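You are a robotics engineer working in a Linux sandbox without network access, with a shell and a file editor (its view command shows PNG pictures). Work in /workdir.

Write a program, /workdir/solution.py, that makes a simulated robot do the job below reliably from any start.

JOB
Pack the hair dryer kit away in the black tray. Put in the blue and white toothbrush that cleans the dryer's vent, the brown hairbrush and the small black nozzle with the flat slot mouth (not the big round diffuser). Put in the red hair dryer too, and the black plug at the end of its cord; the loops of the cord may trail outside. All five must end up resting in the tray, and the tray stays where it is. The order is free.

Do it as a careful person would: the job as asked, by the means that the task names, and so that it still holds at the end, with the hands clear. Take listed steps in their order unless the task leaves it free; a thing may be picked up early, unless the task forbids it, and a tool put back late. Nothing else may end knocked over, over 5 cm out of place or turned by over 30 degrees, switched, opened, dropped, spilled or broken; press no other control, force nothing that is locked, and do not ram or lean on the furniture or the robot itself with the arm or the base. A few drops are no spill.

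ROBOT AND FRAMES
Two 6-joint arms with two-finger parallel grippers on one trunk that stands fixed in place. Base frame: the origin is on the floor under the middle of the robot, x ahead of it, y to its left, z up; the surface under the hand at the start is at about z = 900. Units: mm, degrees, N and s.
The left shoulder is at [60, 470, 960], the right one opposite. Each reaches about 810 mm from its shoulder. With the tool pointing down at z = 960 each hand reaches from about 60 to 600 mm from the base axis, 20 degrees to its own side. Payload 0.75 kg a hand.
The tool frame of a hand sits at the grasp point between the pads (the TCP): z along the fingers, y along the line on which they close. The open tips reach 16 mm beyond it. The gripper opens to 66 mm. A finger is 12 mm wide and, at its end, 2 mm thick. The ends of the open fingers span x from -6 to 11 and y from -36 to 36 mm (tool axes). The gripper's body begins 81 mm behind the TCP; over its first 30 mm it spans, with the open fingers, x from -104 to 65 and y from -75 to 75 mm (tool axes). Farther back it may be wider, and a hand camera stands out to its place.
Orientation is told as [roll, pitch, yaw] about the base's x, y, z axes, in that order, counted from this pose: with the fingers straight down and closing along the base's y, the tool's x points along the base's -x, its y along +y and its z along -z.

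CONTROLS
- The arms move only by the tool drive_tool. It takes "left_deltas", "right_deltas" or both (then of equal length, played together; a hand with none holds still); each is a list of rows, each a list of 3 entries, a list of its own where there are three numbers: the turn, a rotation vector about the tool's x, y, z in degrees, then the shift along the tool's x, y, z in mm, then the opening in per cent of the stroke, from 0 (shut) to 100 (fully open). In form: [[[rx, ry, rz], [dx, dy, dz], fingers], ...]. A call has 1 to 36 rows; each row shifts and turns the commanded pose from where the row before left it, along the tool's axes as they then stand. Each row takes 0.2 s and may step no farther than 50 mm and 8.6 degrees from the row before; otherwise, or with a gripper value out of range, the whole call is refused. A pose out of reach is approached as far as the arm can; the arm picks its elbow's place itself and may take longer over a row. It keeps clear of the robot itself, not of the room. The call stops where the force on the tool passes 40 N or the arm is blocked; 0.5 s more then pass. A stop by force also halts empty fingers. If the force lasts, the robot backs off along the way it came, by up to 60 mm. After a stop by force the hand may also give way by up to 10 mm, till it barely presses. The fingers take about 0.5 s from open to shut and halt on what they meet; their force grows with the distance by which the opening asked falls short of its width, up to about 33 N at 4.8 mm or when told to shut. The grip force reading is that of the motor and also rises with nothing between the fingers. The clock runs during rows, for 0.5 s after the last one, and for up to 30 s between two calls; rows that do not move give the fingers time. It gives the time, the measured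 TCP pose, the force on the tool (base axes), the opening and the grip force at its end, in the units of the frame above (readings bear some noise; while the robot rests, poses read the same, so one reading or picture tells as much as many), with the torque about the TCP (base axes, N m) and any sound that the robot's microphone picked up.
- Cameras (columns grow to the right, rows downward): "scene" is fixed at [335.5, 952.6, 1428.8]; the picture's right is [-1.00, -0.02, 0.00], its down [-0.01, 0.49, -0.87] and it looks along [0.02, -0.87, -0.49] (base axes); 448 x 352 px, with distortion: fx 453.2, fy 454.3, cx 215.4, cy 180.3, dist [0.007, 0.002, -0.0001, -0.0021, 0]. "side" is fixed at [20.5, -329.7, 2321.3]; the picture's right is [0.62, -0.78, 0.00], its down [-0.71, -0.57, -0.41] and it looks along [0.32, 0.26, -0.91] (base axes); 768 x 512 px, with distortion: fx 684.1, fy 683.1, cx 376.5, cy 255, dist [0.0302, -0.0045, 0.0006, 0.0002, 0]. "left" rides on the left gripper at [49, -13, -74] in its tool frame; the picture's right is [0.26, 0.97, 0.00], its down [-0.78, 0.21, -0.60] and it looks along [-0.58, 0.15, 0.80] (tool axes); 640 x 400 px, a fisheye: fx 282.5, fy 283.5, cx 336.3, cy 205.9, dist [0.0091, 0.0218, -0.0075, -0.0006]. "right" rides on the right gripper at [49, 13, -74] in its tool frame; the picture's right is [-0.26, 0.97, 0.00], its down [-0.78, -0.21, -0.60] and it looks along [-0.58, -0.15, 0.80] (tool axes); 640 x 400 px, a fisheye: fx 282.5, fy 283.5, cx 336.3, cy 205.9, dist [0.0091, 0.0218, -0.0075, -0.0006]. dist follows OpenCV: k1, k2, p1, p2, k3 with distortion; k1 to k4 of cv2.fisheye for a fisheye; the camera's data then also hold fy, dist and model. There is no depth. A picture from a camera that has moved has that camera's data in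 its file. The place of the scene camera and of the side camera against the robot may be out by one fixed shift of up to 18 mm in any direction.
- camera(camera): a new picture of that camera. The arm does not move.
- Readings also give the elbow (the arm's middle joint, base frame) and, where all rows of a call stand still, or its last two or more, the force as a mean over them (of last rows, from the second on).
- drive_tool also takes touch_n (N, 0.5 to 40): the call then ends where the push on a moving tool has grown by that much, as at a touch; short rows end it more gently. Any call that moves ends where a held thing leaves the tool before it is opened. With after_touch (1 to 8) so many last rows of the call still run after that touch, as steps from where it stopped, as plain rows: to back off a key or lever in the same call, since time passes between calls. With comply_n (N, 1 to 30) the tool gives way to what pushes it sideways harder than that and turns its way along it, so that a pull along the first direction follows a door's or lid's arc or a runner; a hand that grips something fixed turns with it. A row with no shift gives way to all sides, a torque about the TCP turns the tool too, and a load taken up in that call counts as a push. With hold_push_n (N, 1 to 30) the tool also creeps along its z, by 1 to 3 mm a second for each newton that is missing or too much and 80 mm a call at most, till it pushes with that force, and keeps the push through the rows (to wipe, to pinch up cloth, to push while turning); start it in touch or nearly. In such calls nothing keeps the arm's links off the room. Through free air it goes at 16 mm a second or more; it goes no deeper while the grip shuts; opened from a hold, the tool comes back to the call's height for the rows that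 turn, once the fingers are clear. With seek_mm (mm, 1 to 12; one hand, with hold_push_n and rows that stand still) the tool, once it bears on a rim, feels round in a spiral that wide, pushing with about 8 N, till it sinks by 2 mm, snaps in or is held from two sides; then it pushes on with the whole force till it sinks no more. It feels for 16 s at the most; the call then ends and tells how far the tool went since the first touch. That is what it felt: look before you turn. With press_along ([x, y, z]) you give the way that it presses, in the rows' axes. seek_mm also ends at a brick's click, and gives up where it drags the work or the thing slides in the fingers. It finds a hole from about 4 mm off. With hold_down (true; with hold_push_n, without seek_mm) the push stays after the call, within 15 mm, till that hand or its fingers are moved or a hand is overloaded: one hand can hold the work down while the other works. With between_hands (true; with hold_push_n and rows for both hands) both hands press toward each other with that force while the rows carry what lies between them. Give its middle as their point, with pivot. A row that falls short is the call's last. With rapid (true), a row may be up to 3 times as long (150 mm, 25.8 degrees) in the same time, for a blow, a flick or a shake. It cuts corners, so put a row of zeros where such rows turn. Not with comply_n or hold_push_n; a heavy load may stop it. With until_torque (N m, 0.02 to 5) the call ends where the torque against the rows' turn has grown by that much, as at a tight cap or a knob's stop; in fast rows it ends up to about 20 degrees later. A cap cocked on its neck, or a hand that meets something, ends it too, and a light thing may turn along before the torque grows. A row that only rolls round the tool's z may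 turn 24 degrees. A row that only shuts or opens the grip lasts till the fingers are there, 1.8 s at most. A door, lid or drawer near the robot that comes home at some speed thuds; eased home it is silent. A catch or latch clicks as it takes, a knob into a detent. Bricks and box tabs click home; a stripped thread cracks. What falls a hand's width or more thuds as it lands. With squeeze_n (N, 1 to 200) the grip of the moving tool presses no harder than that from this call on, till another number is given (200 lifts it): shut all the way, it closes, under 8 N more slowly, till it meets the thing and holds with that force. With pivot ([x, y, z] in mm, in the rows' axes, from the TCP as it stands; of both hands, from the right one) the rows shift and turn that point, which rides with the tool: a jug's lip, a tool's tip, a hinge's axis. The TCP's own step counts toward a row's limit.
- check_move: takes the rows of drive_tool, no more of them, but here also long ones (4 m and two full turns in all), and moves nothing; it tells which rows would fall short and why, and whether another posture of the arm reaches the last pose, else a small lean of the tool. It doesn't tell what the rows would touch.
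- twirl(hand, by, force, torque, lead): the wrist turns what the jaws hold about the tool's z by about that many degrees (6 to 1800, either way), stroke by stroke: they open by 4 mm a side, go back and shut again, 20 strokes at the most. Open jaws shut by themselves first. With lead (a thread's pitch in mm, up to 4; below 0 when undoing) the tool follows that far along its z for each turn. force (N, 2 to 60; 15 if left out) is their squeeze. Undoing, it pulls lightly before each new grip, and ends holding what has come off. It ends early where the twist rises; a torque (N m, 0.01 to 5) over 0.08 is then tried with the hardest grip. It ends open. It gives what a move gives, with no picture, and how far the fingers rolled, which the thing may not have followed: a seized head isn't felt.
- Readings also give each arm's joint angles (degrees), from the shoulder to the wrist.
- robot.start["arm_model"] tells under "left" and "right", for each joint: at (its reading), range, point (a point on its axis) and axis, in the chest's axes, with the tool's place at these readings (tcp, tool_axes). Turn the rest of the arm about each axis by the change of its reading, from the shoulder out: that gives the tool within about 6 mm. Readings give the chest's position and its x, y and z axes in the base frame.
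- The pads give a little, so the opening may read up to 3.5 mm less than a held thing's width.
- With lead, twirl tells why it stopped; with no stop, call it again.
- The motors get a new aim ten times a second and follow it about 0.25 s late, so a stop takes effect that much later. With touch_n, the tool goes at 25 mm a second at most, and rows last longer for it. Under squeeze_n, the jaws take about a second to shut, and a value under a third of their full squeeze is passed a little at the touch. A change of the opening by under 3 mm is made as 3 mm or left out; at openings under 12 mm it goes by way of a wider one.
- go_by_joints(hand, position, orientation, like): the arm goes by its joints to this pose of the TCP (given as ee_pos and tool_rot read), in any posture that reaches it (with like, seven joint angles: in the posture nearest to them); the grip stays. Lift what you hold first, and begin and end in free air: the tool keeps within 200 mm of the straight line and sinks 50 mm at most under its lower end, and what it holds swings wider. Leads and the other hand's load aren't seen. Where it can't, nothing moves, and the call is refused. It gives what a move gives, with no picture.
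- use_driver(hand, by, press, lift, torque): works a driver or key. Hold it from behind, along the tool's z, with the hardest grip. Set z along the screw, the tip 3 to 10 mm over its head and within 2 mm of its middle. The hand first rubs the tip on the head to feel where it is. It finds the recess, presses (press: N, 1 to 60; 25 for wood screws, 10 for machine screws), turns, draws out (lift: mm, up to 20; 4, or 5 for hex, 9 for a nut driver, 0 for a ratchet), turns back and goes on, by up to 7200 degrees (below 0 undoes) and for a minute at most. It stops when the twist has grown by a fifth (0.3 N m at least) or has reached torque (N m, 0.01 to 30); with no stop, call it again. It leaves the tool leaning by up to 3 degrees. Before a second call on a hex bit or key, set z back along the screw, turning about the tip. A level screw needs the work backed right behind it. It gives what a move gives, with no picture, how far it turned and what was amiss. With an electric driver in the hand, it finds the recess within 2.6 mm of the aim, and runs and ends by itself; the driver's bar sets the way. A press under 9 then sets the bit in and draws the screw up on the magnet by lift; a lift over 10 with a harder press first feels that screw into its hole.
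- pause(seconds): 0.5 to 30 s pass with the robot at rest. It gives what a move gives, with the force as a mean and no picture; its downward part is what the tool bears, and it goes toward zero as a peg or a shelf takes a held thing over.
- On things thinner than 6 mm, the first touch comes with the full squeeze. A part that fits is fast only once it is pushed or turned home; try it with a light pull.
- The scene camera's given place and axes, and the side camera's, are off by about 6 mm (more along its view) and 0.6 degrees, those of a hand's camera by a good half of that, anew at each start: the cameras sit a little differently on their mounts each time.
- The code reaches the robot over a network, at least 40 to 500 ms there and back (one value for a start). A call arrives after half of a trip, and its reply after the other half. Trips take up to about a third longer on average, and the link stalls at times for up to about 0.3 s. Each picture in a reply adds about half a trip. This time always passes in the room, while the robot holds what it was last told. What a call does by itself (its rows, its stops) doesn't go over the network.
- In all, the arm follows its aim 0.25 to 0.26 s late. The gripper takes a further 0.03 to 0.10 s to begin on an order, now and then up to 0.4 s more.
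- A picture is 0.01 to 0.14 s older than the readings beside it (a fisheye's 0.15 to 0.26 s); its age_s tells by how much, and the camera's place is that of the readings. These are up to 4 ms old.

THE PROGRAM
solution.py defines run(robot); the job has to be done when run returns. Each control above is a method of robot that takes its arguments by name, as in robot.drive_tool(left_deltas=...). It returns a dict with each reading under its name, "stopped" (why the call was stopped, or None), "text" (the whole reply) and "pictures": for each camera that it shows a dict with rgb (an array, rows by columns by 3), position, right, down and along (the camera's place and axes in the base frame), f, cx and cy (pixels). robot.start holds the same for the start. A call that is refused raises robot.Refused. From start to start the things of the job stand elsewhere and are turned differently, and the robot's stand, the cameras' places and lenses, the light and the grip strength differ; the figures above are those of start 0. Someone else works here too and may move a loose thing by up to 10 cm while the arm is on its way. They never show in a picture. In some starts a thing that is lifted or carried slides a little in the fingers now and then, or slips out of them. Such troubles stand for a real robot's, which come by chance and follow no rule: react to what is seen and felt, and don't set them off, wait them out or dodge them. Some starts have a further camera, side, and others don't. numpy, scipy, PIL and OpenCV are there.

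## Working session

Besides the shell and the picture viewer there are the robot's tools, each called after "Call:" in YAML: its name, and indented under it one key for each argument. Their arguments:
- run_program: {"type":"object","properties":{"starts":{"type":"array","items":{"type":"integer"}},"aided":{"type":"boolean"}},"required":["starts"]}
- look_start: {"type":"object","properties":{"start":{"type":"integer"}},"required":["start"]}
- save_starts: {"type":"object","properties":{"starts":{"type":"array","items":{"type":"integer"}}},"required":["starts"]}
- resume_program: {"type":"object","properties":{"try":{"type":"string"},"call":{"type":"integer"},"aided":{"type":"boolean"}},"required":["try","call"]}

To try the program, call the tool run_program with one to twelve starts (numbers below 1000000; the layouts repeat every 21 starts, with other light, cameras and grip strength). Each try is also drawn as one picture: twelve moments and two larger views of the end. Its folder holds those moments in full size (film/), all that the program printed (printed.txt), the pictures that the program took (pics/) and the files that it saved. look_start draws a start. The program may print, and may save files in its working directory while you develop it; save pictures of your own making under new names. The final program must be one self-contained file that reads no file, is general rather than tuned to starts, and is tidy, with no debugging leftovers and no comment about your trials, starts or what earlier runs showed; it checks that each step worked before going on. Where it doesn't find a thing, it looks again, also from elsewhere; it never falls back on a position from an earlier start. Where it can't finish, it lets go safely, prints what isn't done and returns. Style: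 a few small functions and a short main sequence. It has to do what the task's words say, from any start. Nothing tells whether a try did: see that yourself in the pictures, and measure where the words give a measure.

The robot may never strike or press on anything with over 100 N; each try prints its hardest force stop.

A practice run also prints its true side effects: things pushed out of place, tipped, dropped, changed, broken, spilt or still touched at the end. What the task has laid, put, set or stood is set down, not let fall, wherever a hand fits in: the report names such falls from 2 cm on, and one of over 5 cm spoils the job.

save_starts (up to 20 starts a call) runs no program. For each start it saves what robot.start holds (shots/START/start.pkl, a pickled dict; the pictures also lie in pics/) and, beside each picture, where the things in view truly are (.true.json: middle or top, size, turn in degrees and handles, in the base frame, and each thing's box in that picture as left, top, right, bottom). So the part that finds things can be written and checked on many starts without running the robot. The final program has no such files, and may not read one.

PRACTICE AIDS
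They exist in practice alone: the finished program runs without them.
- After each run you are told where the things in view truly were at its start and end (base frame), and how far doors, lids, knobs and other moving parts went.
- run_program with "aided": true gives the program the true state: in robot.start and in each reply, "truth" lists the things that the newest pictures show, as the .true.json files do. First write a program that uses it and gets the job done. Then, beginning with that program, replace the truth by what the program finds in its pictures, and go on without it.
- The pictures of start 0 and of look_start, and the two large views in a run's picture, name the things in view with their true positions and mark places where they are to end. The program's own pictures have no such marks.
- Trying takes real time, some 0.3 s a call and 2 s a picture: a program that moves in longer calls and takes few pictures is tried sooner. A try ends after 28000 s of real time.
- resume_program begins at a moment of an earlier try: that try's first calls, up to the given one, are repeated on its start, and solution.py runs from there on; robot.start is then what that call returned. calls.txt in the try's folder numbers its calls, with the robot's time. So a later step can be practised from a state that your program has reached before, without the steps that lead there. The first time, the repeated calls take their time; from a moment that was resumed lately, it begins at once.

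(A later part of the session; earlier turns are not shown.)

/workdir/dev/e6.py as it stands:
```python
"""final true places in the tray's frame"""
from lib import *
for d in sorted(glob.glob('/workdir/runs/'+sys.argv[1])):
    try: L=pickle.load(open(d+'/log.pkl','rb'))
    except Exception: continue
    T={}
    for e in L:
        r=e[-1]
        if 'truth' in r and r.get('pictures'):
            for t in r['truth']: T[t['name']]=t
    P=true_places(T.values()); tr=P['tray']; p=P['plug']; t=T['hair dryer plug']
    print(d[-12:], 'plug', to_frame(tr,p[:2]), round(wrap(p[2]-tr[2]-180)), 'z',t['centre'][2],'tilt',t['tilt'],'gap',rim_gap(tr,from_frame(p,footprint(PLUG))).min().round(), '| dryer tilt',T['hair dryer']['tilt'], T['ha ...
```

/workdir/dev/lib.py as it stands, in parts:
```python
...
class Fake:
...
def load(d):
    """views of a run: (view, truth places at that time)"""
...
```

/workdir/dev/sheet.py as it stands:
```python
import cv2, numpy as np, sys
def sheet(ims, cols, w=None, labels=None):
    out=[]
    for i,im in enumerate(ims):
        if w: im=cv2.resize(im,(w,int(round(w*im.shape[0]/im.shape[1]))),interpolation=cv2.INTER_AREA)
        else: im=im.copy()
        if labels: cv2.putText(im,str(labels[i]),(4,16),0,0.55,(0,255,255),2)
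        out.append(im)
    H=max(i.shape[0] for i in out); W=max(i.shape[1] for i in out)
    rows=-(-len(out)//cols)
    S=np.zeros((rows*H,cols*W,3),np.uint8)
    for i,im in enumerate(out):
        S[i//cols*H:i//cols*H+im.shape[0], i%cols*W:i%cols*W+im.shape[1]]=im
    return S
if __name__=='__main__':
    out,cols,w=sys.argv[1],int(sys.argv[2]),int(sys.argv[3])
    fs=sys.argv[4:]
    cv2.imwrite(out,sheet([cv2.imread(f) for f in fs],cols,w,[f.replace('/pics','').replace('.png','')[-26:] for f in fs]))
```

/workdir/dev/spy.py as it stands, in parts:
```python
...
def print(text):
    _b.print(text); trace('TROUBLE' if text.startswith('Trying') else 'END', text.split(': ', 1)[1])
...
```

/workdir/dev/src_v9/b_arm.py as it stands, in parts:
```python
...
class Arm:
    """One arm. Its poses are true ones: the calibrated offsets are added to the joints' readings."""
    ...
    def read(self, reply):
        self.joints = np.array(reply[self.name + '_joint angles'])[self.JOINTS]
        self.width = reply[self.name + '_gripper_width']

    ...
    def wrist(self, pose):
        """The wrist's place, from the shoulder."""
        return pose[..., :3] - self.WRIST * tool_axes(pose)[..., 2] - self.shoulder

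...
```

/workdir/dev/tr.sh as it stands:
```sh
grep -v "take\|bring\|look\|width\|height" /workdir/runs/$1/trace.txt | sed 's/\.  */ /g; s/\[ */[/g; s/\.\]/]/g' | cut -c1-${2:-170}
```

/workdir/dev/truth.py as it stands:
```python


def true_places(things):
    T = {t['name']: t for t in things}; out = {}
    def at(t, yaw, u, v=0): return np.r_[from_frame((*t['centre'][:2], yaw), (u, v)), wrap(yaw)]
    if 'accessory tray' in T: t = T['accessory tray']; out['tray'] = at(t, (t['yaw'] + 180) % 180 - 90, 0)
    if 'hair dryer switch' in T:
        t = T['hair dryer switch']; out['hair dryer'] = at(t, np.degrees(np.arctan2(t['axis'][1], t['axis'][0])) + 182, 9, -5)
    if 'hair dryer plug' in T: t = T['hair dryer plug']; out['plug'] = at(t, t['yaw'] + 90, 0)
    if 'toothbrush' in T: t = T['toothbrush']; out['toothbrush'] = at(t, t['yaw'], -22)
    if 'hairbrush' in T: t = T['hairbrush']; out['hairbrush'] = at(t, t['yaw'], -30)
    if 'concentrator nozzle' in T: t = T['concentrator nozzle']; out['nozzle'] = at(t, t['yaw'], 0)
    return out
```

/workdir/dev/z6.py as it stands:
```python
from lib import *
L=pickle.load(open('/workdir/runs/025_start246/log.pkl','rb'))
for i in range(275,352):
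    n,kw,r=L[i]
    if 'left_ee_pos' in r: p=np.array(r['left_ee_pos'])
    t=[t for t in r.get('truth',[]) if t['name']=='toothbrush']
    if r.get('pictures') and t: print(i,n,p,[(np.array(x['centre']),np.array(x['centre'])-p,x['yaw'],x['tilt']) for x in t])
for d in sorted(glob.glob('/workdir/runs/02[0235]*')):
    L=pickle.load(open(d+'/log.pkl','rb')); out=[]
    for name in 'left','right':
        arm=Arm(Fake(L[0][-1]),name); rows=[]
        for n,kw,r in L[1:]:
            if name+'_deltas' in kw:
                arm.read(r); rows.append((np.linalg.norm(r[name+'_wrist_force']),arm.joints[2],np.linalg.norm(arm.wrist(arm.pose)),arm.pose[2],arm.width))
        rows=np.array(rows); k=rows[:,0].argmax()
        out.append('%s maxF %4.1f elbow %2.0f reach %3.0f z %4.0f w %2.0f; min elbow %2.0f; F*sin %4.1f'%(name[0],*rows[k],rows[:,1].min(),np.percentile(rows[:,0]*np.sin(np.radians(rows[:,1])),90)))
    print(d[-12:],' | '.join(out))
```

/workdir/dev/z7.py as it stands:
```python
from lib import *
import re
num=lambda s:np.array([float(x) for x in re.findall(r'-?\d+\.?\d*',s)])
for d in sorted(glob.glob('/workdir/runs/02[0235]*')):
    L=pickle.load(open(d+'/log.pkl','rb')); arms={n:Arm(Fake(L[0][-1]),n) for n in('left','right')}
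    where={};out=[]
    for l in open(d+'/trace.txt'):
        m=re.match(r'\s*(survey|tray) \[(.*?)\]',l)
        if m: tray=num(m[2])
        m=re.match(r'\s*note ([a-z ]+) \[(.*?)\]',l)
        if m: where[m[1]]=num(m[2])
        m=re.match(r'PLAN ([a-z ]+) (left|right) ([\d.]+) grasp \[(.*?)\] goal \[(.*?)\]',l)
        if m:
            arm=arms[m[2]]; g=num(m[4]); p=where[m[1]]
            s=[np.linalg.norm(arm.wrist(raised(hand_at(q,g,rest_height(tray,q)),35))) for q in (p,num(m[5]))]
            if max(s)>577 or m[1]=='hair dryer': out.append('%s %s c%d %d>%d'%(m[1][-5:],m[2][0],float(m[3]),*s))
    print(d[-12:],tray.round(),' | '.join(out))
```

```bash
cd /workdir/dev; export OMP_NUM_THREADS=1; python e6.py '026*'; sed -i "s#02\[0235\]\*#026*#" z7.py z6.py; python z7.py; bash tr.sh 026_start277 140 | grep -v swing | sed -n 7,40p; echo; bash tr.sh 026_start273 140 | grep -v swing | sed -n 1,40p
```

```text
026_start273 plug [-127. -114.] -1 z 914.0 tilt 86 gap -6.0 | dryer tilt 98 930.0 gaps [8, 13, 29, 29] tilts [3, 0, 0]
026_start274 plug [-125.  -77.] 3 z 912.0 tilt 94 gap 14.0 | dryer tilt 98 931.0 gaps [10, 5, 16, 71] tilts [3, 0, 0]
026_start275 plug [-127.5  -85.2] 15 z 912.0 tilt 94 gap 11.0 | dryer tilt 98 930.0 gaps [7, 15, 17, 18] tilts [3, 0, 0]
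026_start277 plug [-131.7  -41.7] -12 z 913.0 tilt 91 gap 7.0 | dryer tilt 98 930.0 gaps [5, 13, 10, 31] tilts [3, 0, 0]
026_start280 plug [-141.  -88.] 14 z 912.0 tilt 94 gap -2.0 | dryer tilt 98 930.0 gaps [4, 18, 15, 19] tilts [3, 11, 0]
026_start281 plug [-146.  -75.] 0 z 912.0 tilt 93 gap -7.0 | dryer tilt 98 930.0 gaps [20, 4, 22, 41] tilts [3, 0, 0]
026_start284 plug [-138.5  -97.2] 11 z 912.0 tilt 93 gap -0.0 | dryer tilt 98 930.0 gaps [11, 9, 2, 49] tilts [3, 0, 0]
026_start287 plug [-130. -108.] 11 z 912.0 tilt 93 gap -3.0 | dryer tilt 98 931.0 gaps [11, 12, 17, 61] tilts [3, 11, 0]
026_start289 plug [-138. -115.] -2 z 914.0 tilt 84 gap -6.0 | dryer tilt 98 930.0 gaps [13, 9, 29, 13] tilts [3, 11, 0]
026_start291 plug [-134. -105.] 15 z 912.0 tilt 93 gap -1.0 | dryer tilt 98 930.0 gaps [23, 9, 23, 61] tilts [3, 0, 0]
026_start292 plug [-125. -114.] 0 z 914.0 tilt 86 gap -6.0 | dryer tilt 98 930.0 gaps [9, 8, 28, 24] tilts [3, 0, 0]
026_start293 plug [-144.  -81.] 11 z 913.0 tilt 93 gap -6.0 | dryer tilt 98 930.0 gaps [14, 3, 8, 42] tilts [3, 0, 0]
026_start273 [481. 118.  -1.] dryer r c17 559>567 | dryer l c7 568>562 | dryer l c7 552>564 | dryer l c14 564>545
026_start274 [473.  85.   1.] dryer r c24 556>567
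026_start275 [469.  39.   0.] dryer r c15 562>565
026_start277 [566.  78.   1.] dryer r c36 554>575 | dryer l c36 580>564 | dryer r c53 557>567
026_start280 [474.  36.   1.] dryer r c15 564>559
026_start281 [516. 140.   1.] dryer r c39 575>573 | dryer l c6 563>545
026_start284 [448. 130.   2.] dryer r c29 563>566
026_start287 [472.  31.  -1.] dryer r c15 557>561
026_start289 [467.  28.  -0.] dryer r c14 569>569
026_start291 [475. 136.   1.] dryer r c19 570>565 | dryer l c9 558>532
026_start292 [470.  27.  -0.] dryer r c16 565>572
026_start293 [447. 130.   1.] dryer r c26 541>564
PLAN plug right 34.2 grasp [0 18.9 180 35 4 ] goal [447.2  27 190.8] [-120 -50 190.8]
   note plug [424 -91 -178] TRUE [426 -90 -178] | 0.78 [424 -91 -178] 0.78 [424 -91 -178] 0.26 [472 -78 -12]
   note plug [424 -91 -178] TRUE [426 -90 -178] | 0.79 [424 -91 -178] 0.79 [424 -91 -178] 0.42 [492 -144 -30]
   tray [566.2  78.4   0.8] 850 TRUE [567 79 1]
   note plug [443 21 170] TRUE [443 23 174] | 0.43 [443 21 170] 0.35 [444 26 -179] 0.22 [506 -55 8]
PLAN hair dryer right 36.2 grasp [0 33.5  0 40 24 ] goal [517.4  -2.3  60.8] [-50 -80 60.8]
   note hair dryer [674 -367 -62] TRUE [670 -361 -59] | 0.68 [674 -368 -62] 0.68 [674 -367 -62] 0.34 [652 -424 8]
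   note hair dryer [674 -363 -58] TRUE [670 -361 -59] | 0.52 [674 -363 -58] 0.52 [674 -363 -56] 0.18 [649 -316 114]
   tray [566.3  77.5   0.6] 681 TRUE [567 79 1]
   note hair dryer [513 7 54] TRUE [515 3 57] | 0.54 [513 7 54] 0.54 [513 7 53] 0.33 [621 73 -130]
   note plug [444 20 168] TRUE [444 23 170] | 0.42 [444 20 168] 0.42 [444 20 168] 0.24 [476 -37 -138]
PLAN hair dryer left 36.1 grasp [0 33 0 -15 -28] goal [526.7  37.1  65.6] [-40 -40 65.6]
   note hair dryer [514 2 56] TRUE [515 3 57] | 0.48 [514 2 56] 0.48 [514 2 56] 0.26 [493 98 -52]
   note hair dryer [514 3 56] TRUE [515 3 57] | 0.47 [514 3 56] 0.46 [515 3 56] 0.19 [605 93 -124]
TROUBLE the left arm was stopped in row 4 (left hand): the force on the tool passed its limit at 40 N (the readings are from after the stop)
   tray [566.7  78 1.1] 913 TRUE [568 78 1]
   note hair dryer [527 4 52] TRUE [527 8 52] | 0.43 [527 4 52] 0.42 [524 6 49] 0.23 [604 102 -114]
   note plug [441 30 166] TRUE [441 32 168] | 0.41 [441 30 166] 0.38 [439 28 162] 0.26 [393 55 -42]
PLAN hair dryer right 53.5 grasp [0 25.9  0 40 -8 ] goal [517.6  27.1  61.1] [-50 -50 61.1]
   note hair dryer [527 14 46] TRUE [527 8 52] | 0.54 [527 14 46] 0.52 [526 12 46] 0.24 [586 -54 62]
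   note hair dryer [524 8 50] TRUE [527 8 52] | 0.51 [551 113 -12] 0.42 [524 8 50] 0.42 [531 25 16]
   tray [567 76.9   0.7] 720 TRUE [568 78 1]
   note hair dryer [520 33 56] TRUE [521 27 61] | 0.53 [520 33 56] 0.52 [519 32 55] 0.28 [618 106 -120]
   note plug [438 32 168] TRUE [437 34 169] | 0.47 [438 32 168] 0.47 [438 32 168] 0.25 [539 79 -144]
PLAN hairbrush left 50.3 grasp [0 20.3  0 15 0 ] goal [545.8 166.7 350.7] [-20 90 350.7]
   note hairbrush [507 534 -106] TRUE [509 527 -106] | 0.72 [507 534 -106] 0.72 [507 533 -106] 0.26 [512 544 84]
   note hairbrush [507 535 -106] TRUE [509 527 -106] | 0.70 [507 535 -106] 0.70 [507 535 -106] 0.27 [512 546 84]
   tray [566.7  77.7   1 ] 927 TRUE [568 78 1]
   note hair dryer [517 26 58] TRUE [521 27 60] | 0.42 [517 26 58] 0.41 [522 25 62] 0.22 [605 119 -116]
   note hairbrush [549 164 -8] TRUE [557 164 -9] | 0.76 [549 164 -8] 0.75 [549 164 -8] 0.37 [519 169 172]
   note plug [438 32 168] TRUE [437 34 169] | 0.47 [438 32 168] 0.47 [438 32 168] 0.27 [526 13 54]
PLAN toothbrush left 48.9 grasp [-25 14.8   0 -10 0 ] goal [465.3 155.8 341 ] [-100 80 341]
   note toothbrush [552 269 28] TRUE [555 270 27] | 1.19 [552 269 28] 1.18 [550 268 28] 0.75 [537 262 -154]
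   note toothbrush [552 269 26] TRUE [555 270 27] | 1.10 [552 269 26] 1.09 [551 268 26] 0.72 [536 262 -154]

survey [480.9 117.7  -1.4] 2467 TRUE [470 130 0] [-0 0.5 -0.6  3 -4.1  1.2  0.2 -0.1 -0 ] [44.7 -14.8 -71.1] [-2 -0.4  0.7  0.2  1.7 -2.4 -0
   note hair dryer [624 -328 -64] TRUE [620 -311 -59] | 0.57 [624 -328 -64] 0.45 [632 -336 -66] 0.42 [638 -460 122]
   note hairbrush [327 436 -14] TRUE [313 446 -12] | 0.70 [327 436 -14] 0.70 [327 436 -14] 0.24 [305 442 176]
   note toothbrush [544 324 -20] TRUE [529 337 -18] | 0.90 [544 324 -20] 0.90 [542 324 -20] 0.61 [528 330 160]
   note nozzle [388 320 58] TRUE [373 330 -122] | 0.87 [388 320 58] 0.87 [388 320 58] 0.87 [388 320 58]
   note plug [385 -50 -180] TRUE [376 -40 -178] | 0.85 [385 -50 -180] 0.85 [385 -50 -180] 0.85 [385 -50 -180]
PLAN plug right 17.8 grasp [0 18.8 180 30 4 ] goal [359 40.7 178.6] [-120 -80 178.6]
   note plug [384 -51 -180] TRUE [376 -40 -178] | 0.77 [384 -51 -180] 0.77 [384 -51 -180] 0.47 [325 -52 2]
   note plug [383 -51 -180] TRUE [376 -40 -178] | 0.82 [383 -51 -180] 0.82 [383 -51 -180] 0.58 [325 -51 0]
   tray [481.8 117.3  -1.7] 956 TRUE [470 130 0]
   note plug [361 35 177] TRUE [348 44 176] | 0.43 [361 35 177] 0.42 [360 37 -180] 0.31 [305 44 -16]
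PLAN hair dryer right 17.8 grasp [0 28.1  0 35 12 ] goal [458.9  17.9  73.3] [-20 -100 73.3]
   note hair dryer [626 -337 -64] TRUE [620 -311 -59] | 0.56 [626 -337 -64] 0.55 [624 -336 -66] 0.32 [604 -392 2]
   note hair dryer [624 -333 -62] TRUE [620 -311 -59] | 0.43 [624 -332 -62] 0.43 [624 -333 -62] 0.39 [705 -391 -120]
   tray [481.5 116.4  -2 ] 815 TRUE [470 130 0]
   note hair dryer [462 19 60] TRUE [455 30 64] | 0.51 [462 19 60] 0.49 [467 14 63] 0.34 [564 101 -120]
   note plug [353 18 170] TRUE [342 29 173] | 0.48 [353 18 170] 0.25 [355 29 167] 0.25 [488 -36 -120]
PLAN hair dryer left 7.8 grasp [0 29.1   0 -5 -20 ] goal [520.8  95 83 ] [40 -20 83]
   note hair dryer [466 16 62] TRUE [455 30 64] | 0.44 [466 16 62] 0.44 [466 16 62] 0.27 [432 112 -60]
   note hair dryer [448 32 36] TRUE [455 30 64] | 0.44 [448 32 36] 0.40 [470 14 68] 0.17 [493 -10 56]
TROUBLE the hair dryer is not where it was.
PLAN hair dryer left 7.6 grasp [0 28.7   0 0 -20 ] goal [510.8  95.3  83 ] [30 -20 83]
   note hair dryer [467 15 62] TRUE [455 30 64] | 0.47 [467 15 62] 0.35 [446 31 46] 0.30 [467 126 -88]
TROUBLE the hair dryer is not where it was.
PLAN hair dryer left 14.6 grasp [0 30.8 180 15 20 ] goal [520.8  95 83 ] [40 -20 83]
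   note hair dryer [468 14 64] TRUE [455 30 64] | 0.47 [468 14 64] 0.42 [470 11 66] 0.37 [558 107 -100]
   note hair dryer [468 14 64] TRUE [455 30 64] | 0.42 [468 14 64] 0.34 [472 1 70] 0.27 [532 -93 -46]
   tray [480.9 118.1  -1.3] 767 TRUE [470 130 0]
   note hair dryer [526 92 76] TRUE [513 109 76] | 0.57 [526 92 76] 0.57 [527 91 77] 0.37 [610 188 -112]
   note plug [354 6 178] TRUE [343 16 179] | 0.55 [354 6 178] 0.29 [355 16 172] 0.23 [406 22 18]
PLAN hairbrush left 7.1 grasp [8 22.1  0 -5 8 ] goal [430.4  99.2 118.7] [-50 -20 118.7]
   note hairbrush [324 438 -14] TRUE [313 446 -12] | 0.80 [324 438 -14] 0.80 [324 438 -14] 0.27 [318 439 -180]
   note hairbrush [324 438 -14] TRUE [313 446 -12] | 0.77 [324 438 -14] 0.77 [324 438 -14] 0.28 [323 439 -180]
   tray [481.5 118.3  -1.3] 875 TRUE [470 130 0]
   note hair dryer [526 91 76] TRUE [513 109 76] | 0.61 [526 91 76] 0.61 [526 92 76] 0.34 [608 189 -114]
   note hairbrush [427 100 119] TRUE [415 112 121] | 0.59 [427 100 119] 0.59 [426 100 118] 0.30 [443 73 -58]
   note plug [355 5 174] TRUE [343 16 179] | 0.63 [355 5 174] 0.63 [355 5 174] 0.29 [428 48 -72]
PLAN toothbrush left 5.8 grasp [-25 14.9   0 5 0 ] goal [493.5 208 -1.3] [10 90 -1.3]
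   note toothbrush [542 324 -20] TRUE [529 337 -18] | 0.98 [542 324 -20] 0.98 [542 324 -20] 0.71 [553 322 162]
   note toothbrush [540 326 -20] TRUE [529 337 -18] | 1.06 [540 326 -20] 1.06 [540 326 -20] 0.69 [527 330 160]
```

```bash
cd /workdir/dev; export OMP_NUM_THREADS=1; cat > z9.py <<'E'
from lib import *
L=pickle.load(open('/workdir/runs/'+sys.argv[1]+'/log.pkl','rb')); name=sys.argv[2]
arm=Arm(Fake(L[0][-1]),name)
for k,(n,kw,r) in enumerate(L):
  if 'force on the tool' in (r.get('stopped') or ''):
    for i in range(k-8,k+6):
        n,kw,r=L[i]
        if name+'_ee_pos' not in r: continue
        arm.read(r)
        print(i,n,len(kw.get(name+'_deltas',[])),np.array(r[name+'_ee_pos']),'F',np.array(r[name+'_wrist_force']),'q',arm.joints,'reach',np.linalg.norm(arm.wrist(arm.pose)).round(),r[name+'_gripper_width'],(r['stopped'] or '')[:30])
    print(np.round([np.r_[a,b] for a,b,c in L[k][1][name+'_deltas']],1))
E
python z9.py 026_start277 left; python z9.py 025_start235 left | grep -A8 "^ *\[\[" | head -40
```

```text
161 drive_tool 5 [506.4  13.4 964.8] F [-19.2  19.   -3.8] q [42.8 40.2 52.7 10.9 57.4 93.7] reach 567.0 62.0 
162 drive_tool 3 [509.1   5.1 954.8] F [-22.5  20.7  -5.6] q [43.2 42.7 50.3 11.  57.4 94.3] reach 571.0 62.0 
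163 drive_tool 3 [510.2   1.1 944.6] F [-21.6  20.5  -3.5] q [43.3 44.  49.7 11.2 56.8 93.8] reach 572.0 62.0 
164 drive_tool 3 [513.5  -3.  940.9] F [-25.1  22.4  -4.3] q [43.3 45.3 48.  11.3 56.8 93.8] reach 575.0 62.0 
165 drive_tool 2 [513.8  -2.6 939. ] F [ 15.2 -13.5  12.9] q [43.4 45.4 48.2 11.1 56.5 94.4] reach 575.0 61.6 
166 drive_tool 2 [513.   -1.8 936.4] F [ 6.9 -6.6  9.2] q [43.4 45.3 48.8 11.  56.3 94.5] reach 574.0 36.0 
167 drive_tool 3 [511.6  -0.2 947.7] F [ -9.1   9.2 -11.9] q [43.4 45.3 46.5 10.6 59.5 94.9] reach 577.0 35.6 
168 drive_tool 2 [513.7  -1.3 967.9] F [ -7.9   8.3 -11.8] q [43.4 45.2 43.  10.1 62.2 96.2] reach 583.0 35.6 
169 drive_tool 6 [515.3   6.8 957.2] F [-25.1  22.6  -8.9] q [43.1 44.1 46.7  9.2 60.  97.8] reach 577.0 35.6 stopped in row 4 (left hand): 
170 drive_tool 2 [515.7   5.6 960.3] F [-21.2  20.4  -6.1] q [43.1 44.3 45.9  9.2 60.4 97.7] reach 578.0 49.6 
171 drive_tool 5 [507.   20.1 979.2] F [ 23.  -21.9   3.3] q [42.5 40.1 49.6  9.6 61.9 96.7] reach 572.0 49.6 
172 drive_tool 3 [ 494.    44.8 1029.4] F [ 20.3 -19.4   5.3] q [41.4 32.9 52.8  9.9 66.  96.3] reach 566.0 49.6 
173 drive_tool 2 [ 495.8   45.2 1030. ] F [-11.8  10.7  -4.8] q [41.3 32.8 52.9  9.9 65.4 96.7] reach 566.0 66.0 
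174 pause 0 [ 496.    45.1 1030.2] F [-11.1  10.1  -3.3] q [41.3 32.8 52.9  9.9 65.4 96.7] reach 566.0 66.0 
[[-0.4 -0.2 -0.4 -4.2  3.1  4. ]
 [ 0.5 -0.8 -1.5 -6.5  0.9 -2.5]
 [ 0.5 -0.8 -1.5 -6.6  0.8 -2.5]
 [ 0.5 -0.8 -1.5 -6.7  0.6 -2.5]
 [ 0.5 -0.8 -1.5 -6.8  0.5 -2.5]
 [ 0.5 -0.8 -1.5 -6.9  0.4 -2.4]]
[[  1.7   0.4  -0.2  -0.   -8.5 -17.7]
 [  0.3  -0.4  -0.8 -10.7   1.2  -1.3]
 [  0.3  -0.4  -0.8 -10.8   1.1  -1.3]
 [  0.3  -0.4  -0.8 -10.8   1.   -1.2]
 [  0.3  -0.5  -0.8 -10.9   0.8  -1.2]
 [  0.3  -0.5  -0.8 -10.9   0.7  -1.1]]
166 drive_tool 2 [516.9  -8.1 941.2] F [-13.7  14.8  -0.3] q [ 46.   47.5  43.3   1.1  59.1 105.9] reach 582.0 62.0 
167 drive_tool 2 [516.8  -8.7 936.2] F [-24.   24.4  -5.6] q [ 46.   48.3  42.7   1.2  59.6 105.9] reach 583.0 62.0 
168 drive_tool 2 [517.1  -9.  935.6] F [-7.4  8.4  0.1] q [ 46.   48.7  41.9   1.2  60.1 105.9] reach 584.0 33.2 
--
[[-0.5 -0.2 -0.1 -1.8  1.3 -0. ]
 [ 0.  -0.  -0.  -0.3 -0.1 -8.8]
 [ 0.  -0.  -0.  -0.3 -0.1 -8.8]
 [ 0.  -0.  -0.  -0.3 -0.1 -8.8]
 [ 0.  -0.  -0.  -0.3 -0.1 -8.8]]
203 drive_tool 5 [512.9   6.  966.7] F [-21.2  20.7  -5.2] q [ 43.2  42.9  47.4   9.3  59.7 -82. ] reach 576.0 61.6 
204 drive_tool 2 [515.1   0.2 954.9] F [-22.5  22.2  -4.2] q [ 43.5  44.8  46.1   9.1  59.  -81.8] reach 578.0 61.6 
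205 drive_tool 2 [517.6  -6.  944. ] F [-21.4  21.8  -4.2] q [ 43.8  46.9  44.4   9.   58.7 -81.5] reach 581.0 61.6 
206 drive_tool 1 [520.1  -9.1 941.7] F [-24.8  25.2  -5.1] q [ 43.9  47.9  43.    8.9  58.6 -81.4] reach 583.0 61.6 
--
[[ -1.7  -0.3  -0.1  -1.3   8.5 -17.8]
 [ -0.4   0.5  -1.2  10.1  -1.5  -3.7]
 [ -0.4   0.5  -1.2  10.2  -1.3  -3.6]
 [ -0.4   0.5  -1.2  10.3  -1.   -3.6]
 [ -0.4   0.5  -1.2  10.4  -0.8  -3.5]
 [ -0.4   0.5  -1.2  10.5  -0.6  -3.4]]
242 drive_tool 6 [520.8  15.5 967.1] F [-23.7  20.8  -5.3] q [41.1 43.6 46.  12.9 61.6 90.9] reach 578.0 62.0 
243 drive_tool 3 [523.8  11.  956.1] F [-4.9  6.   3.3] q [41.3 45.1 45.4 12.9 60.5 91.2] reach 579.0 62.0 
244 drive_tool 3 [524.4   7.3 939.6] F [-23.1  21.8  -3. ] q [41.6 47.  44.8 12.7 59.9 91.1] reach 580.0 62.0 
--
[[  1.7   0.1   0.    1.4  -8.  -17.8]
 [  0.6  -0.8  -1.7  -5.9   1.2  -3.3]
 [  0.6  -0.8  -1.7  -6.1   1.1  -3.3]
 [  0.6  -0.8  -1.7  -6.3   0.9  -3.3]
 [  0.6  -0.8  -1.7  -6.4   0.8  -3.3]
 [  0.6  -0.8  -1.7  -6.6   0.7  -3.2]
 [  0.6  -0.8  -1.7  -6.7   0.5  -3.2]]
```

```bash
cd /workdir/dev; for r in 275 292; do bash tr.sh 026_start$r 140 | grep -v swing | sed -n '1p;6,22p'; echo; done; bash tr.sh 026_start291 140 | grep -B6 -A8 TROUBLE
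```

```text
survey [467.2  34.7   0.8] 2612 TRUE [470 30 0] [-0.6  0.5 -0.1 -0.6  3 -3.4 -0.1 -0.3  0.2] [52.1 -14.3 -73.5] [1.7  0.3  0.1 -2.9 -0.7 -3.
   note plug [378 -136 -176] TRUE [376 -140 -178] | 1.04 [378 -136 -176] 1.00 [378 -137 -178] 1.00 [378 -137 -178]
PLAN plug right 7.9 grasp [0 14.9 180 5 0 ] goal [358.3 -46.8 170.8] [-110 -80 170.8]
   note plug [377 -138 -178] TRUE [376 -140 -178] | 0.90 [377 -138 -178] 0.90 [377 -138 -178] 0.69 [320 -141 4]
   note plug [377 -138 -176] TRUE [376 -140 -178] | 0.93 [377 -138 -176] 0.93 [377 -138 -176] 0.34 [425 -186 -170]
   tray [468.9  38.5   0.1] 959 TRUE [472 34 -1]
   note plug [296 -68 -4] TRUE [355 -74 177] | 0.89 [296 -68 -4] 0.89 [296 -68 -4] 0.77 [354 -70 -180]
PLAN plug right 11.7 grasp [0 3 0 0 24] aside -40
   note plug [355 -73 176] TRUE [355 -74 177] | 0.43 [355 -73 176] 0.29 [296 -70 -2] 0.21 [241 -121 70]
TROUBLE the plug is not where it was.
PLAN hair dryer right 15.1 grasp [0 23.5  0 25 4 ] goal [459 -1.5  60.1] [-10 -40 60.1]
   note hair dryer [628 -404 -58] TRUE [620 -411 -59] | 0.57 [628 -404 -58] 0.57 [628 -404 -58] 0.28 [716 -438 -162]
   note hair dryer [630 -408 -60] TRUE [620 -411 -59] | 0.46 [630 -408 -60] 0.46 [630 -408 -60] 0.23 [616 -374 102]
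   tray [469.1  38.4  -0 ] 903 TRUE [472 34 -1]
   note hair dryer [461 -4 56] TRUE [464 -14 60] | 0.53 [461 -4 56] 0.53 [463 -9 60] 0.34 [560 73 -120]
   note plug [342 -47 -168] TRUE [343 -49 -166] | 0.54 [342 -47 -168] 0.34 [294 -73 46] 0.24 [366 -168 -172]
PLAN hairbrush left 12.0 grasp [0 18.9  0 5 0 ] goal [479.1 128.4 350 ] [10 90 350]
   note hairbrush [458 466 -56] TRUE [471 455 -56] | 0.79 [458 466 -56] 0.79 [458 466 -56] 0.31 [441 492 124]

survey [469 27.2  -0.5] 2552 TRUE [470 30 0] [0.2  0 0.2  0.1 -0.2 -1 0 -0.2 -0 ] [47.4  -9.8 -75 ] [0.7  0.3  0.1 -3.1  1.6 -1.2  0.1 -0.4 
   note plug [376 -142 -178] TRUE [376 -140 -178] | 1.01 [376 -142 -178] 0.93 [376 -142 -178] 0.93 [376 -142 -178]
PLAN plug right 5.8 grasp [0 14.9 180 5 0 ] goal [358.3 -51.8 159.5] [-110 -80 159.5]
   note plug [376 -142 -178] TRUE [376 -140 -178] | 0.82 [376 -142 -178] 0.82 [376 -142 -178] 0.27 [420 -145 -4]
   note plug [376 -143 -178] TRUE [376 -140 -178] | 0.82 [376 -143 -178] 0.82 [376 -142 -178] 0.36 [418 -194 -166]
   tray [469 27 -0.6] 974 TRUE [470 30 0]
   note plug [293 -76 -4] TRUE [352 -77 176] | 0.88 [293 -76 -4] 0.88 [293 -76 -4] 0.74 [351 -78 178]
PLAN plug right 12.1 grasp [0 3 0 0 24] aside -42
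   note plug [352 -82 172] TRUE [352 -77 176] | 0.43 [352 -82 172] 0.30 [294 -74 -8] 0.22 [339 -161 174]
TROUBLE the plug is not where it was.
PLAN hair dryer right 16.5 grasp [0 23.7  0 35 -4 ] goal [508.7  -3.4  79.4] [40 -30 79.4]
   note hair dryer [619 -418 -66] TRUE [620 -411 -59] | 0.58 [619 -418 -66] 0.58 [620 -418 -66] 0.24 [602 -368 106]
   note hair dryer [622 -415 -60] TRUE [620 -411 -59] | 0.41 [622 -415 -60] 0.41 [622 -414 -60] 0.39 [707 -477 -112]
   tray [468.7  27 -0.6] 788 TRUE [470 30 0]
   note hair dryer [513 -3 76] TRUE [515 -3 79] | 0.53 [513 -3 76] 0.52 [515 -4 76] 0.33 [601 93 -126]
   note plug [346 -85 -178] TRUE [346 -84 -180] | 0.77 [346 -85 -178] 0.74 [346 -85 -178] 0.52 [293 -85 -2]
PLAN hairbrush left 13.8 grasp [0 20.3 180 15 0 ] goal [408.5   7.7 129.4] [-60 -20 129.4]
   note hairbrush [390 390 18] TRUE [392 393 19] | 0.39 [390 390 18] 0.39 [390 390 18] 0.19 [286 484 130]

PLAN hairbrush left 13.4 grasp [8 19.8  0 0 -4 ] goal [493.3 225.9 350.8] [20 90 350.8]
   note hairbrush [404 504 104] TRUE [403 505 103] | 0.61 [404 504 104] 0.61 [404 504 104] 0.25 [419 483 -82]
   note hairbrush [404 504 104] TRUE [403 505 103] | 0.65 [404 504 104] 0.65 [404 504 104] 0.22 [410 500 -86]
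   swing hairbrush 0 lean 0.0 view 47 true 3 z 957.0 tcp 956.3
   swing hairbrush 0 lean 0.0 view 48 true 4 z 957.0 tcp 956.4
   swing hairbrush 0 lean 0.0 view 49 true 3 z 955.0 tcp 954.9
TROUBLE the left arm was stopped in row 3 (left hand): the held thing left the tool; the commanded pose is now the measured one.
   tray [474.8 135.3   0.7] 760 TRUE [470 130 0]
   note hair dryer [459 98 60] TRUE [452 97 58] | 0.60 [459 98 60] 0.60 [459 98 60] 0.28 [549 189 -120]
   note hairbrush [413 461 88] TRUE [412 461 87] | 0.66 [413 461 88] 0.65 [414 461 88] 0.24 [414 447 -104]
   note plug [345 27 -166] TRUE [336 25 -165] | 0.55 [345 27 -166] 0.55 [345 27 -166] 0.27 [420 -64 118]
PLAN hairbrush left 12.7 grasp [0 19.8  0 0 -4 ] goal [493.6 225.6 350.7] [20 90 350.7]
   note hairbrush [413 461 88] TRUE [412 461 87] | 0.71 [413 461 88] 0.70 [414 461 88] 0.23 [412 439 -98]
   note hairbrush [413 463 88] TRUE [412 461 87] | 0.72 [413 463 88] 0.71 [414 463 88] 0.22 [413 453 -80]
   swing hairbrush 0 lean 0.0 view 59 true 3 z 957.0 tcp 956.3
```

```bash
cd /workdir; ls; ls dev dev/src; cat dev/final.sh; wc -l dev/src/*
```

```text
dev
pics
runs
shots
solution.py
src
start0
v
dev:
base.py
build.sh
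c1.py
c2.py
c3.py
cal.pkl
d1.py
d2.py
d3.py
d4.py
e1.py
e2.py
e3.py
e4.py
e5.py
e6.py
f1.py
fin.py
final.sh
fit1.pkl
fit1.py
fit2.pkl
fit2.py
fit3.py
g1.py
g2.py
g3.py
geo.py
k1.py
k2.py
k3.py
k4.py
k5.py
k6.py
kin.py
lib.py
ls_starts.py
m1.py
m2.py
max_left_0.npy
max_left_2.npy
max_left_5.npy
max_left_6.npy
max_right_0.npy
max_right_2.npy
max_right_5.npy
max_right_6.npy
mem.py
mv.py
names.py
old_final.py
p1.py
p2.py
p3.py
p4.py
pr.py
r1.py
r2.py
r3.py
r4.py
r5.py
r6.py
r7.py
r8.py
resume.sh
s1.py
s2.py
sheet.py
sidebird.py
solution_016.py
spy.py
src_v4
src_v5
src_v6
src_v7
src_v8
src_v9
st.py
t1.py
t2.py
t3.py
t4.py
t5.py
t6.py
tk.py
tr.sh
truth.py
w1.py
w2.py
w3.py
w4.py
w5.py
w6.py
w7.py
z1.py
z2.py
z3.py
z4.py
z5.py
z6.py
z7.py
z8.py
z9.py
cd /workdir; cat src/[a-f]_*.py > solution.py; python -c "import ast;ast.parse(open('solution.py').read())"; wc -l solution.py; md5sum solution.pyls: cannot access 'dev/src': No such file or directory
wc: 'dev/src/*': No such file or directory
```

```bash
cd /workdir; wc -l src/*; cat src/a_*.py src/b_*.py
```

```text
  179 src/a_shapes.py
  109 src/b_arm.py
  180 src/c_vision.py
  112 src/c_xfind.py
  253 src/d_plan.py
  102 src/e_handle.py
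  175 src/f_job.py
 1110 total
"""Packs the hair dryer kit into the black tray, guided by the two hand cameras.

The hands look over the counter, calibrate themselves on the tray's outline and find the five things by their shapes
and colours. Each thing is then looked at from close by, grasped, carried low and set down, and the tray is inspected.
Whatever has moved, slipped or not come to lie within the rim is found and packed again.

Lengths are in mm and angles in degrees, in the base frame. A thing lies at a place (x, y, yaw). A hand is at a pose
(x, y, z, yaw, lean, roll). A grasp is (slide along the thing, height, turn against the thing, lean, roll).
"""
from collections import Counter, namedtuple
from contextlib import suppress
from dataclasses import dataclass, replace
from functools import cache, partial
from itertools import pairwise, product

import cv2
import numpy as np
from scipy.optimize import least_squares
from scipy.spatial import ConvexHull
from scipy.spatial.transform import Rotation

COUNTER, FLOOR, RIM = 900., 904., 920.   # heights of the counter, the tray's floor and its rim
TRAY = np.array([185., 135.])            # half sizes of the tray, outside
INSIDE = TRAY - 10
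FRONT = 240.                             # what is nearer than this belongs to the robot
SAFE = 1025.                             # the TCP's height on the way from one thing to the next
STROKE = 66.
RANDOM = np.random.default_rng(0)


class Trouble(Exception):
    """A step did not go as planned; it can be tried again."""


# ---------------------------------------------------------------- the things

def part(colour, *ellipsoids):
    """A convex part of one colour, as points on ellipsoids (centre, half sizes) that span it."""
    ball = np.array([[np.cos(a) * np.cos(e), np.sin(a) * np.cos(e), np.sin(e)]
                     for a in np.radians(range(0, 360, 30)) for e in np.radians(range(-90, 91, 45))])
    return colour, np.vstack([e[:3] + ball * e[3:] for e in np.array(ellipsoids, float)])


@dataclass(eq=False)
class Thing:
    """Its frame has the origin under the grasp point; the fingers close across the first axis."""
    name: str
    parts: list
    height: float                    # of the TCP at the grasp, over what the thing lies on
    width: float                     # between the fingers
    opening: float                   # with which the fingers come down round it
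    enough: float                    # the score from which a sighting of it counts
    weights: tuple = (.4, .3, .07)   # how much its edges and each of its colours count toward that
    roll: int = 12                   # how far the hand may be rolled to the side
    slides: tuple = (0,)             # how far along it the grasp may be shifted
    turns: tuple = (0, 180)          # the hand's yaws against it
    yaws: tuple = (0, 360, 10)       # the range of its yaws in the tray
    swings: bool = False             # whether it is long and smooth enough to swing between the pads
    leeway: float = 13               # how far beyond the foot of the rim it may seem to reach when it is packed

    @property
    def colours(self):
        return list({colour: None for colour, _ in self.parts if colour})

    @property
    def black(self):
        return self.colours[0] == 'dark'


DRYER = Thing('hair dryer', [
    part('red', (53, 25, 35, 37, 37, 35), (58, -5, 33, 37, 18, 34), (72, -104, 19, 20, 2, 19)),
    part('dark', (16, 0, 27, 6, 19, 17), (-57, 0, 14, 9, 15, 14)),
    part('dark', (-67, 0, 12, 3, 5, 5), (-78, 0, 9, 3, 4, 4))],
    height=25, width=32, opening=62, enough=.35, roll=28, yaws=(60, 111, 5), leeway=4)
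PLUG = Thing('plug', [
    part('dark', (-10, 0, 8, 2, 9, 6), (14, 0, 9, 1, 14, 8)),
    part('dark', (17, -11, 9, 4, 6, 9), (17, 11, 9, 4, 6, 9)),
    part('dark', (-30, 0, 6, 1, 4.5, 4.5), (-12, 0, 8, 1, 6.5, 6)),
    *(part('brass', (22, y, 9, 1, 1.2, 2), (35, y, 9, 1, 1.2, 2)) for y in (-6.4, 6.4))],
    height=14, width=24, opening=38, enough=.42, weights=(.55, .08, .3), yaws=(130, 191, 10))
HAIRBRUSH = Thing('hairbrush', [
    part('brown', (-74, 0, 9, 13, 13, 9), (10, 0, 9, 5, 11, 9)),
    part('brown', (10, 0, 9, 3, 11, 8), (45, 0, 9, 10, 28, 9), (85, 0, 9, 20, 32, 9), (118, 0, 9, 28, 28, 9)),
    part('dark', (68, 0, 21, 20, 24, 5), (118, 0, 21, 22, 24, 5)),
    part(None, (70, 0, 38, 10, 18, 4), (125, 0, 38, 10, 18, 4))],
    height=18, width=24, opening=48, enough=.38, slides=(0, 8, -15), swings=True)
TOOTHBRUSH = Thing('toothbrush', [
    part('blue', (-44, 0, 5, 1, 7.5, 5), (27, 0, 5, 3, 5.5, 4)),
    part(None, (-65, 0, 5, 7, 7, 5), (-46, 0, 5, 1, 7, 5)),
    part(None, (32, 0, 5, 2, 5, 3), (110, 0, 8, 6, 6, 8)),
    part('pale', (58, 0, 5, 1, 4.5, 3), (86, 0, 5, 1, 5, 3))],
    height=14, width=13, opening=36, enough=.52, weights=(.25, .3, .2), roll=4, slides=(0, 20, 40, -25, -50),
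    swings=True)
NOZZLE = Thing('nozzle', [
    part('dark', (0, 0, 1, 24, 24, 1), (0, 0, 12, 24, 24, 1), (-27, 0, 54, 6, 7, 2), (27, 0, 54, 6, 7, 2)),
    part('hollow', (0, 0, 55, 31, 5.5, 1))],
    height=19, width=48, opening=66, enough=.47, weights=(.5, .17, .2), turns=(0, 180, 25, -25, 155, -155),
    yaws=(0, 360, 30))
BARREL, FUNNEL = (replace(thing, parts=thing.parts[:1]) for thing in (DRYER, NOZZLE))
CORD = replace(PLUG, parts=[part(None, (-30, 0, 6, 4, 4, 4), (-85, 0, 6, 4, 4, 4))])   # its stiff end at the plug

# The plug goes first, since the cord would push it against the rim once the dryer lies in the tray.
KIT = [PLUG, DRYER, HAIRBRUSH, TOOTHBRUSH, NOZZLE]
BY_SIZE = [DRYER, HAIRBRUSH, TOOTHBRUSH, NOZZLE, PLUG]


# ---------------------------------------------------------------- geometry

def wrap(angle):
    return (angle + 180) % 360 - 180


def apart(place, other):
    """How far two places are apart, with a degree counted as a millimetre."""
    return np.linalg.norm([*(place - other)[:2], wrap(place[2] - other[2])])


def from_frame(place, points):
    """Points (x, y, ...) given in the frame of a place, as seen from outside it. Broadcasts."""
    place, points = np.asarray(place, float), np.asarray(points, float)
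    turned = np.exp(1j * np.radians(place[..., 2])) * (points[..., 0] + 1j * points[..., 1])
    xy = place[..., 0] + 1j * place[..., 1] + turned
    rest = np.broadcast_to(points[..., 2:], xy.shape + (points.shape[-1] - 2,))
    return np.concatenate([np.stack([xy.real, xy.imag], -1), rest], -1)


def to_frame(place, points):
    """The inverse of from_frame, for one place."""
    points = np.array(points, float)
    points[..., :2] -= place[:2]
    return from_frame((0, 0, -place[2]), points)


def grid_round(centre, half, cell, height):
    steps = np.arange(-int(half / cell), int(half / cell) + 1) * cell
    return np.stack(np.broadcast_arrays(centre[0] + steps, centre[1] + steps[:, None], height), -1)


@cache
def footprint(thing):
    """Points round the outlines of a thing's parts, seen from above."""
    hulls = [cv2.convexHull(points[:, :2].astype(np.float32)) for _, points in thing.parts]
    corners = [cv2.approxPolyDP(hull, 1.5, True)[:, 0] for hull in hulls]
    return np.vstack([np.linspace(a, b, int(np.linalg.norm(b - a) / 15) + 1, endpoint=False)
                      for c in corners for a, b in zip(c, np.roll(c, 1, 0))])


def rim_gap(tray, points):
    """How far points lie inside the tray's rim; below 0 if they are beyond it."""
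    over = np.abs(to_frame(tray, points)[..., :2]) - (INSIDE - 12)
    return 12 - np.linalg.norm(np.maximum(over, 0), axis=-1) - np.minimum(over.max(-1), 0)


def rest_height(tray, place):
    return FLOOR if rim_gap(tray, place[:2]) > 0 else COUNTER


def tool_axes(pose):
    """The tool's axes (as columns) at poses: leaned forward, rolled to the side, then turned."""
    (cy, cl, cr), (sy, sl, sr) = (f(np.radians(np.moveaxis(pose[..., 3:], -1, 0))) for f in (np.cos, np.sin))
    axes = [(-cl, sl * sr, -sl * cr), (0 * cr, cr, sr), (sl, cl * sr, -cl * cr)]
    return np.stack([np.stack([cy * x - sy * y, sy * x + cy * y, z], -1) for x, y, z in axes], -1)


def backed(pose, distance):
    """Poses drawn back along the fingers."""
    return pose - distance * np.concatenate([tool_axes(pose)[..., 2], 0 * pose[..., 3:]], -1)


def raised(pose, height):
    return pose + np.array([0, 0, height, 0, 0, 0])


def rotation(vector):
    return cv2.Rodrigues(np.radians(vector))[0]


def turn_between(axes, other):
    return Rotation.from_matrix(axes.T @ other).as_rotvec(degrees=True)


# ---------------------------------------------------------------- the arms

class Arm:
    """One arm. Its poses are true ones: the calibrated offsets are added to the joints' readings."""
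    JOINTS = [0, 1, 3, 4, 5, 6]
    WRIST = 200.   # from the wrist to the TCP

    def __init__(self, robot, name):
        self.robot, self.name = robot, name
        model, chest = robot.start['arm_model'][name], np.array(robot.start['chest position'])
        self.zero, self.axes, points = (np.array(model[key])[self.JOINTS] for key in ('at', 'axis', 'point'))
        self.points, self.tcp, self.tool = points + chest, model['tcp'] + chest, np.array(model['tool_axes']).T
        self.shoulder = self.points[1]
        self.side = np.sign(self.shoulder[1])
        self.errors = np.zeros(9)                          # the joints' offsets, and the camera's turn on its mount
        self.eye = np.array([49., -13 * self.side, -74])   # the camera's place in the tool's frame
        self.way = np.zeros(6)                             # the direction in which each joint was last driven
        self.opening = STROKE
        self.read(robot.start)

    def read(self, reply):
        self.joints = np.array(reply[self.name + '_joint angles'])[self.JOINTS]
        self.width = reply[self.name + '_gripper_width']

    def chain(self, joints):
        """The tool's axes and place at these joint angles, and how they change with them."""
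        turn, shift, axes, points = np.eye(3), np.zeros(3), [], []
        for axis, point, angle in zip(self.axes, self.points, joints - self.zero):
            axes.append(turn @ axis)
            points.append(turn @ point + shift)
            turn = turn @ rotation(axis * angle)
            shift = points[-1] - turn @ point
        tcp = turn @ self.tcp + shift
        return turn @ self.tool, tcp, np.hstack([np.radians(np.cross(axes, tcp - points)), axes]).T

    def solve(self, pose, joints):
        """The joint readings, near the given ones, at which the hand is at the pose."""
        wanted = tool_axes(pose)
        for _ in range(6):
            axes, tcp, rates = self.chain(joints + self.errors[:6])
            miss = np.r_[pose[:3] - tcp, axes @ turn_between(axes, wanted)]
            joints = joints + np.clip(np.linalg.lstsq(rates, miss, rcond=None)[0], -10, 10)
        return joints

    @property
    def pose(self):
        axes, tcp, _ = self.chain(self.joints + self.errors[:6])
        lean, roll, yaw = Rotation.from_matrix(axes * [-1, 1, -1]).as_euler('yxz', degrees=True)
        return np.r_[tcp, yaw, -lean, roll]

    def wrist(self, pose):
        """The wrist's place, from the shoulder."""
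        return pose[..., :3] - self.WRIST * tool_axes(pose)[..., 2] - self.shoulder

    def twist(self, pose):
        """The hand's yaw against the arm's own bearing."""
        wrist = self.wrist(pose)
        return wrap(pose[..., 3] - np.degrees(np.arctan2(wrist[..., 1], wrist[..., 0])))

    def within_reach(self, pose, reach=598):
        """The pose, drawn in toward the shoulder till the wrist is within that reach."""
        wrist = self.wrist(pose)
        scale = np.sqrt(reach ** 2 - wrist[2] ** 2) / np.linalg.norm(wrist[:2])
        return pose + np.r_[min(scale - 1, 0) * wrist[:2], 0, 0, 0, 0]

    def path(self, start, goal, step):
        """Poses up to the goal: the wrist goes straight and its last joint stays within its range."""
        change = goal - start
        change[3] = wrap(change[3])
        change[3] += 360 * np.round((self.twist(goal) - self.twist(start) - change[3]) / 360)
        count = int(np.ceil((np.linalg.norm(change[:3]) + 5 * np.linalg.norm(change[3:]) + 1e-6) / step))
        shares = np.linspace(0, 1, count + 1)[1:, None]
        poses = start + shares * change
        poses[:, :2] += (self.wrist(start) * (1 - shares) + self.wrist(goal) * shares - self.wrist(poses))[:, :2]
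        return poses

    def drive(self, steps):
        """Plays steps (turn, shift) with the present opening."""
        rows = [[turn.tolist(), shift.tolist(), float(100 * self.opening / STROKE)] for turn, shift in steps]
        for start in range(0, len(rows), 36):
            reply = self.robot.drive_tool(**{self.name + '_deltas': rows[start:start + 36]})
            self.read(reply)
            if reply['stopped']:
                self.way = np.zeros(6)
                raise Trouble(f'the {self.name} arm was {reply["stopped"]}')

    def move(self, goal, step=35):
        """Goes to the pose and tells by how much it is missed.

        Where a joint turns round, the lag that friction gives it is taken up first."""
        start = self.pose
        play = np.array([.12, .3 + .0012 * np.linalg.norm(start[:2] - self.shoulder[:2]), .48, .1, .25, .2])
        joints, aims = self.joints, [self.joints + self.way * play]
        for pose in self.path(start, goal, step):
            ahead = self.solve(pose, joints)
            way = np.where(np.abs(ahead - joints) > .04, np.sign(ahead - joints), self.way)
            if (way != self.way).any():
                aims.append(joints + way * play)
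            joints, self.way = ahead, way
            aims.append(joints + way * play)
        self.drive([(turn_between(axes, next_axes), axes.T @ (next_tcp - tcp))
                    for (axes, tcp, _), (next_axes, next_tcp, _) in pairwise(map(self.chain, aims))])
        return np.linalg.norm(self.pose[:3] - goal[:3])

    def set_fingers(self, opening):
        self.opening = opening
        self.drive([(np.zeros(3), np.zeros(3))] * 2)
```

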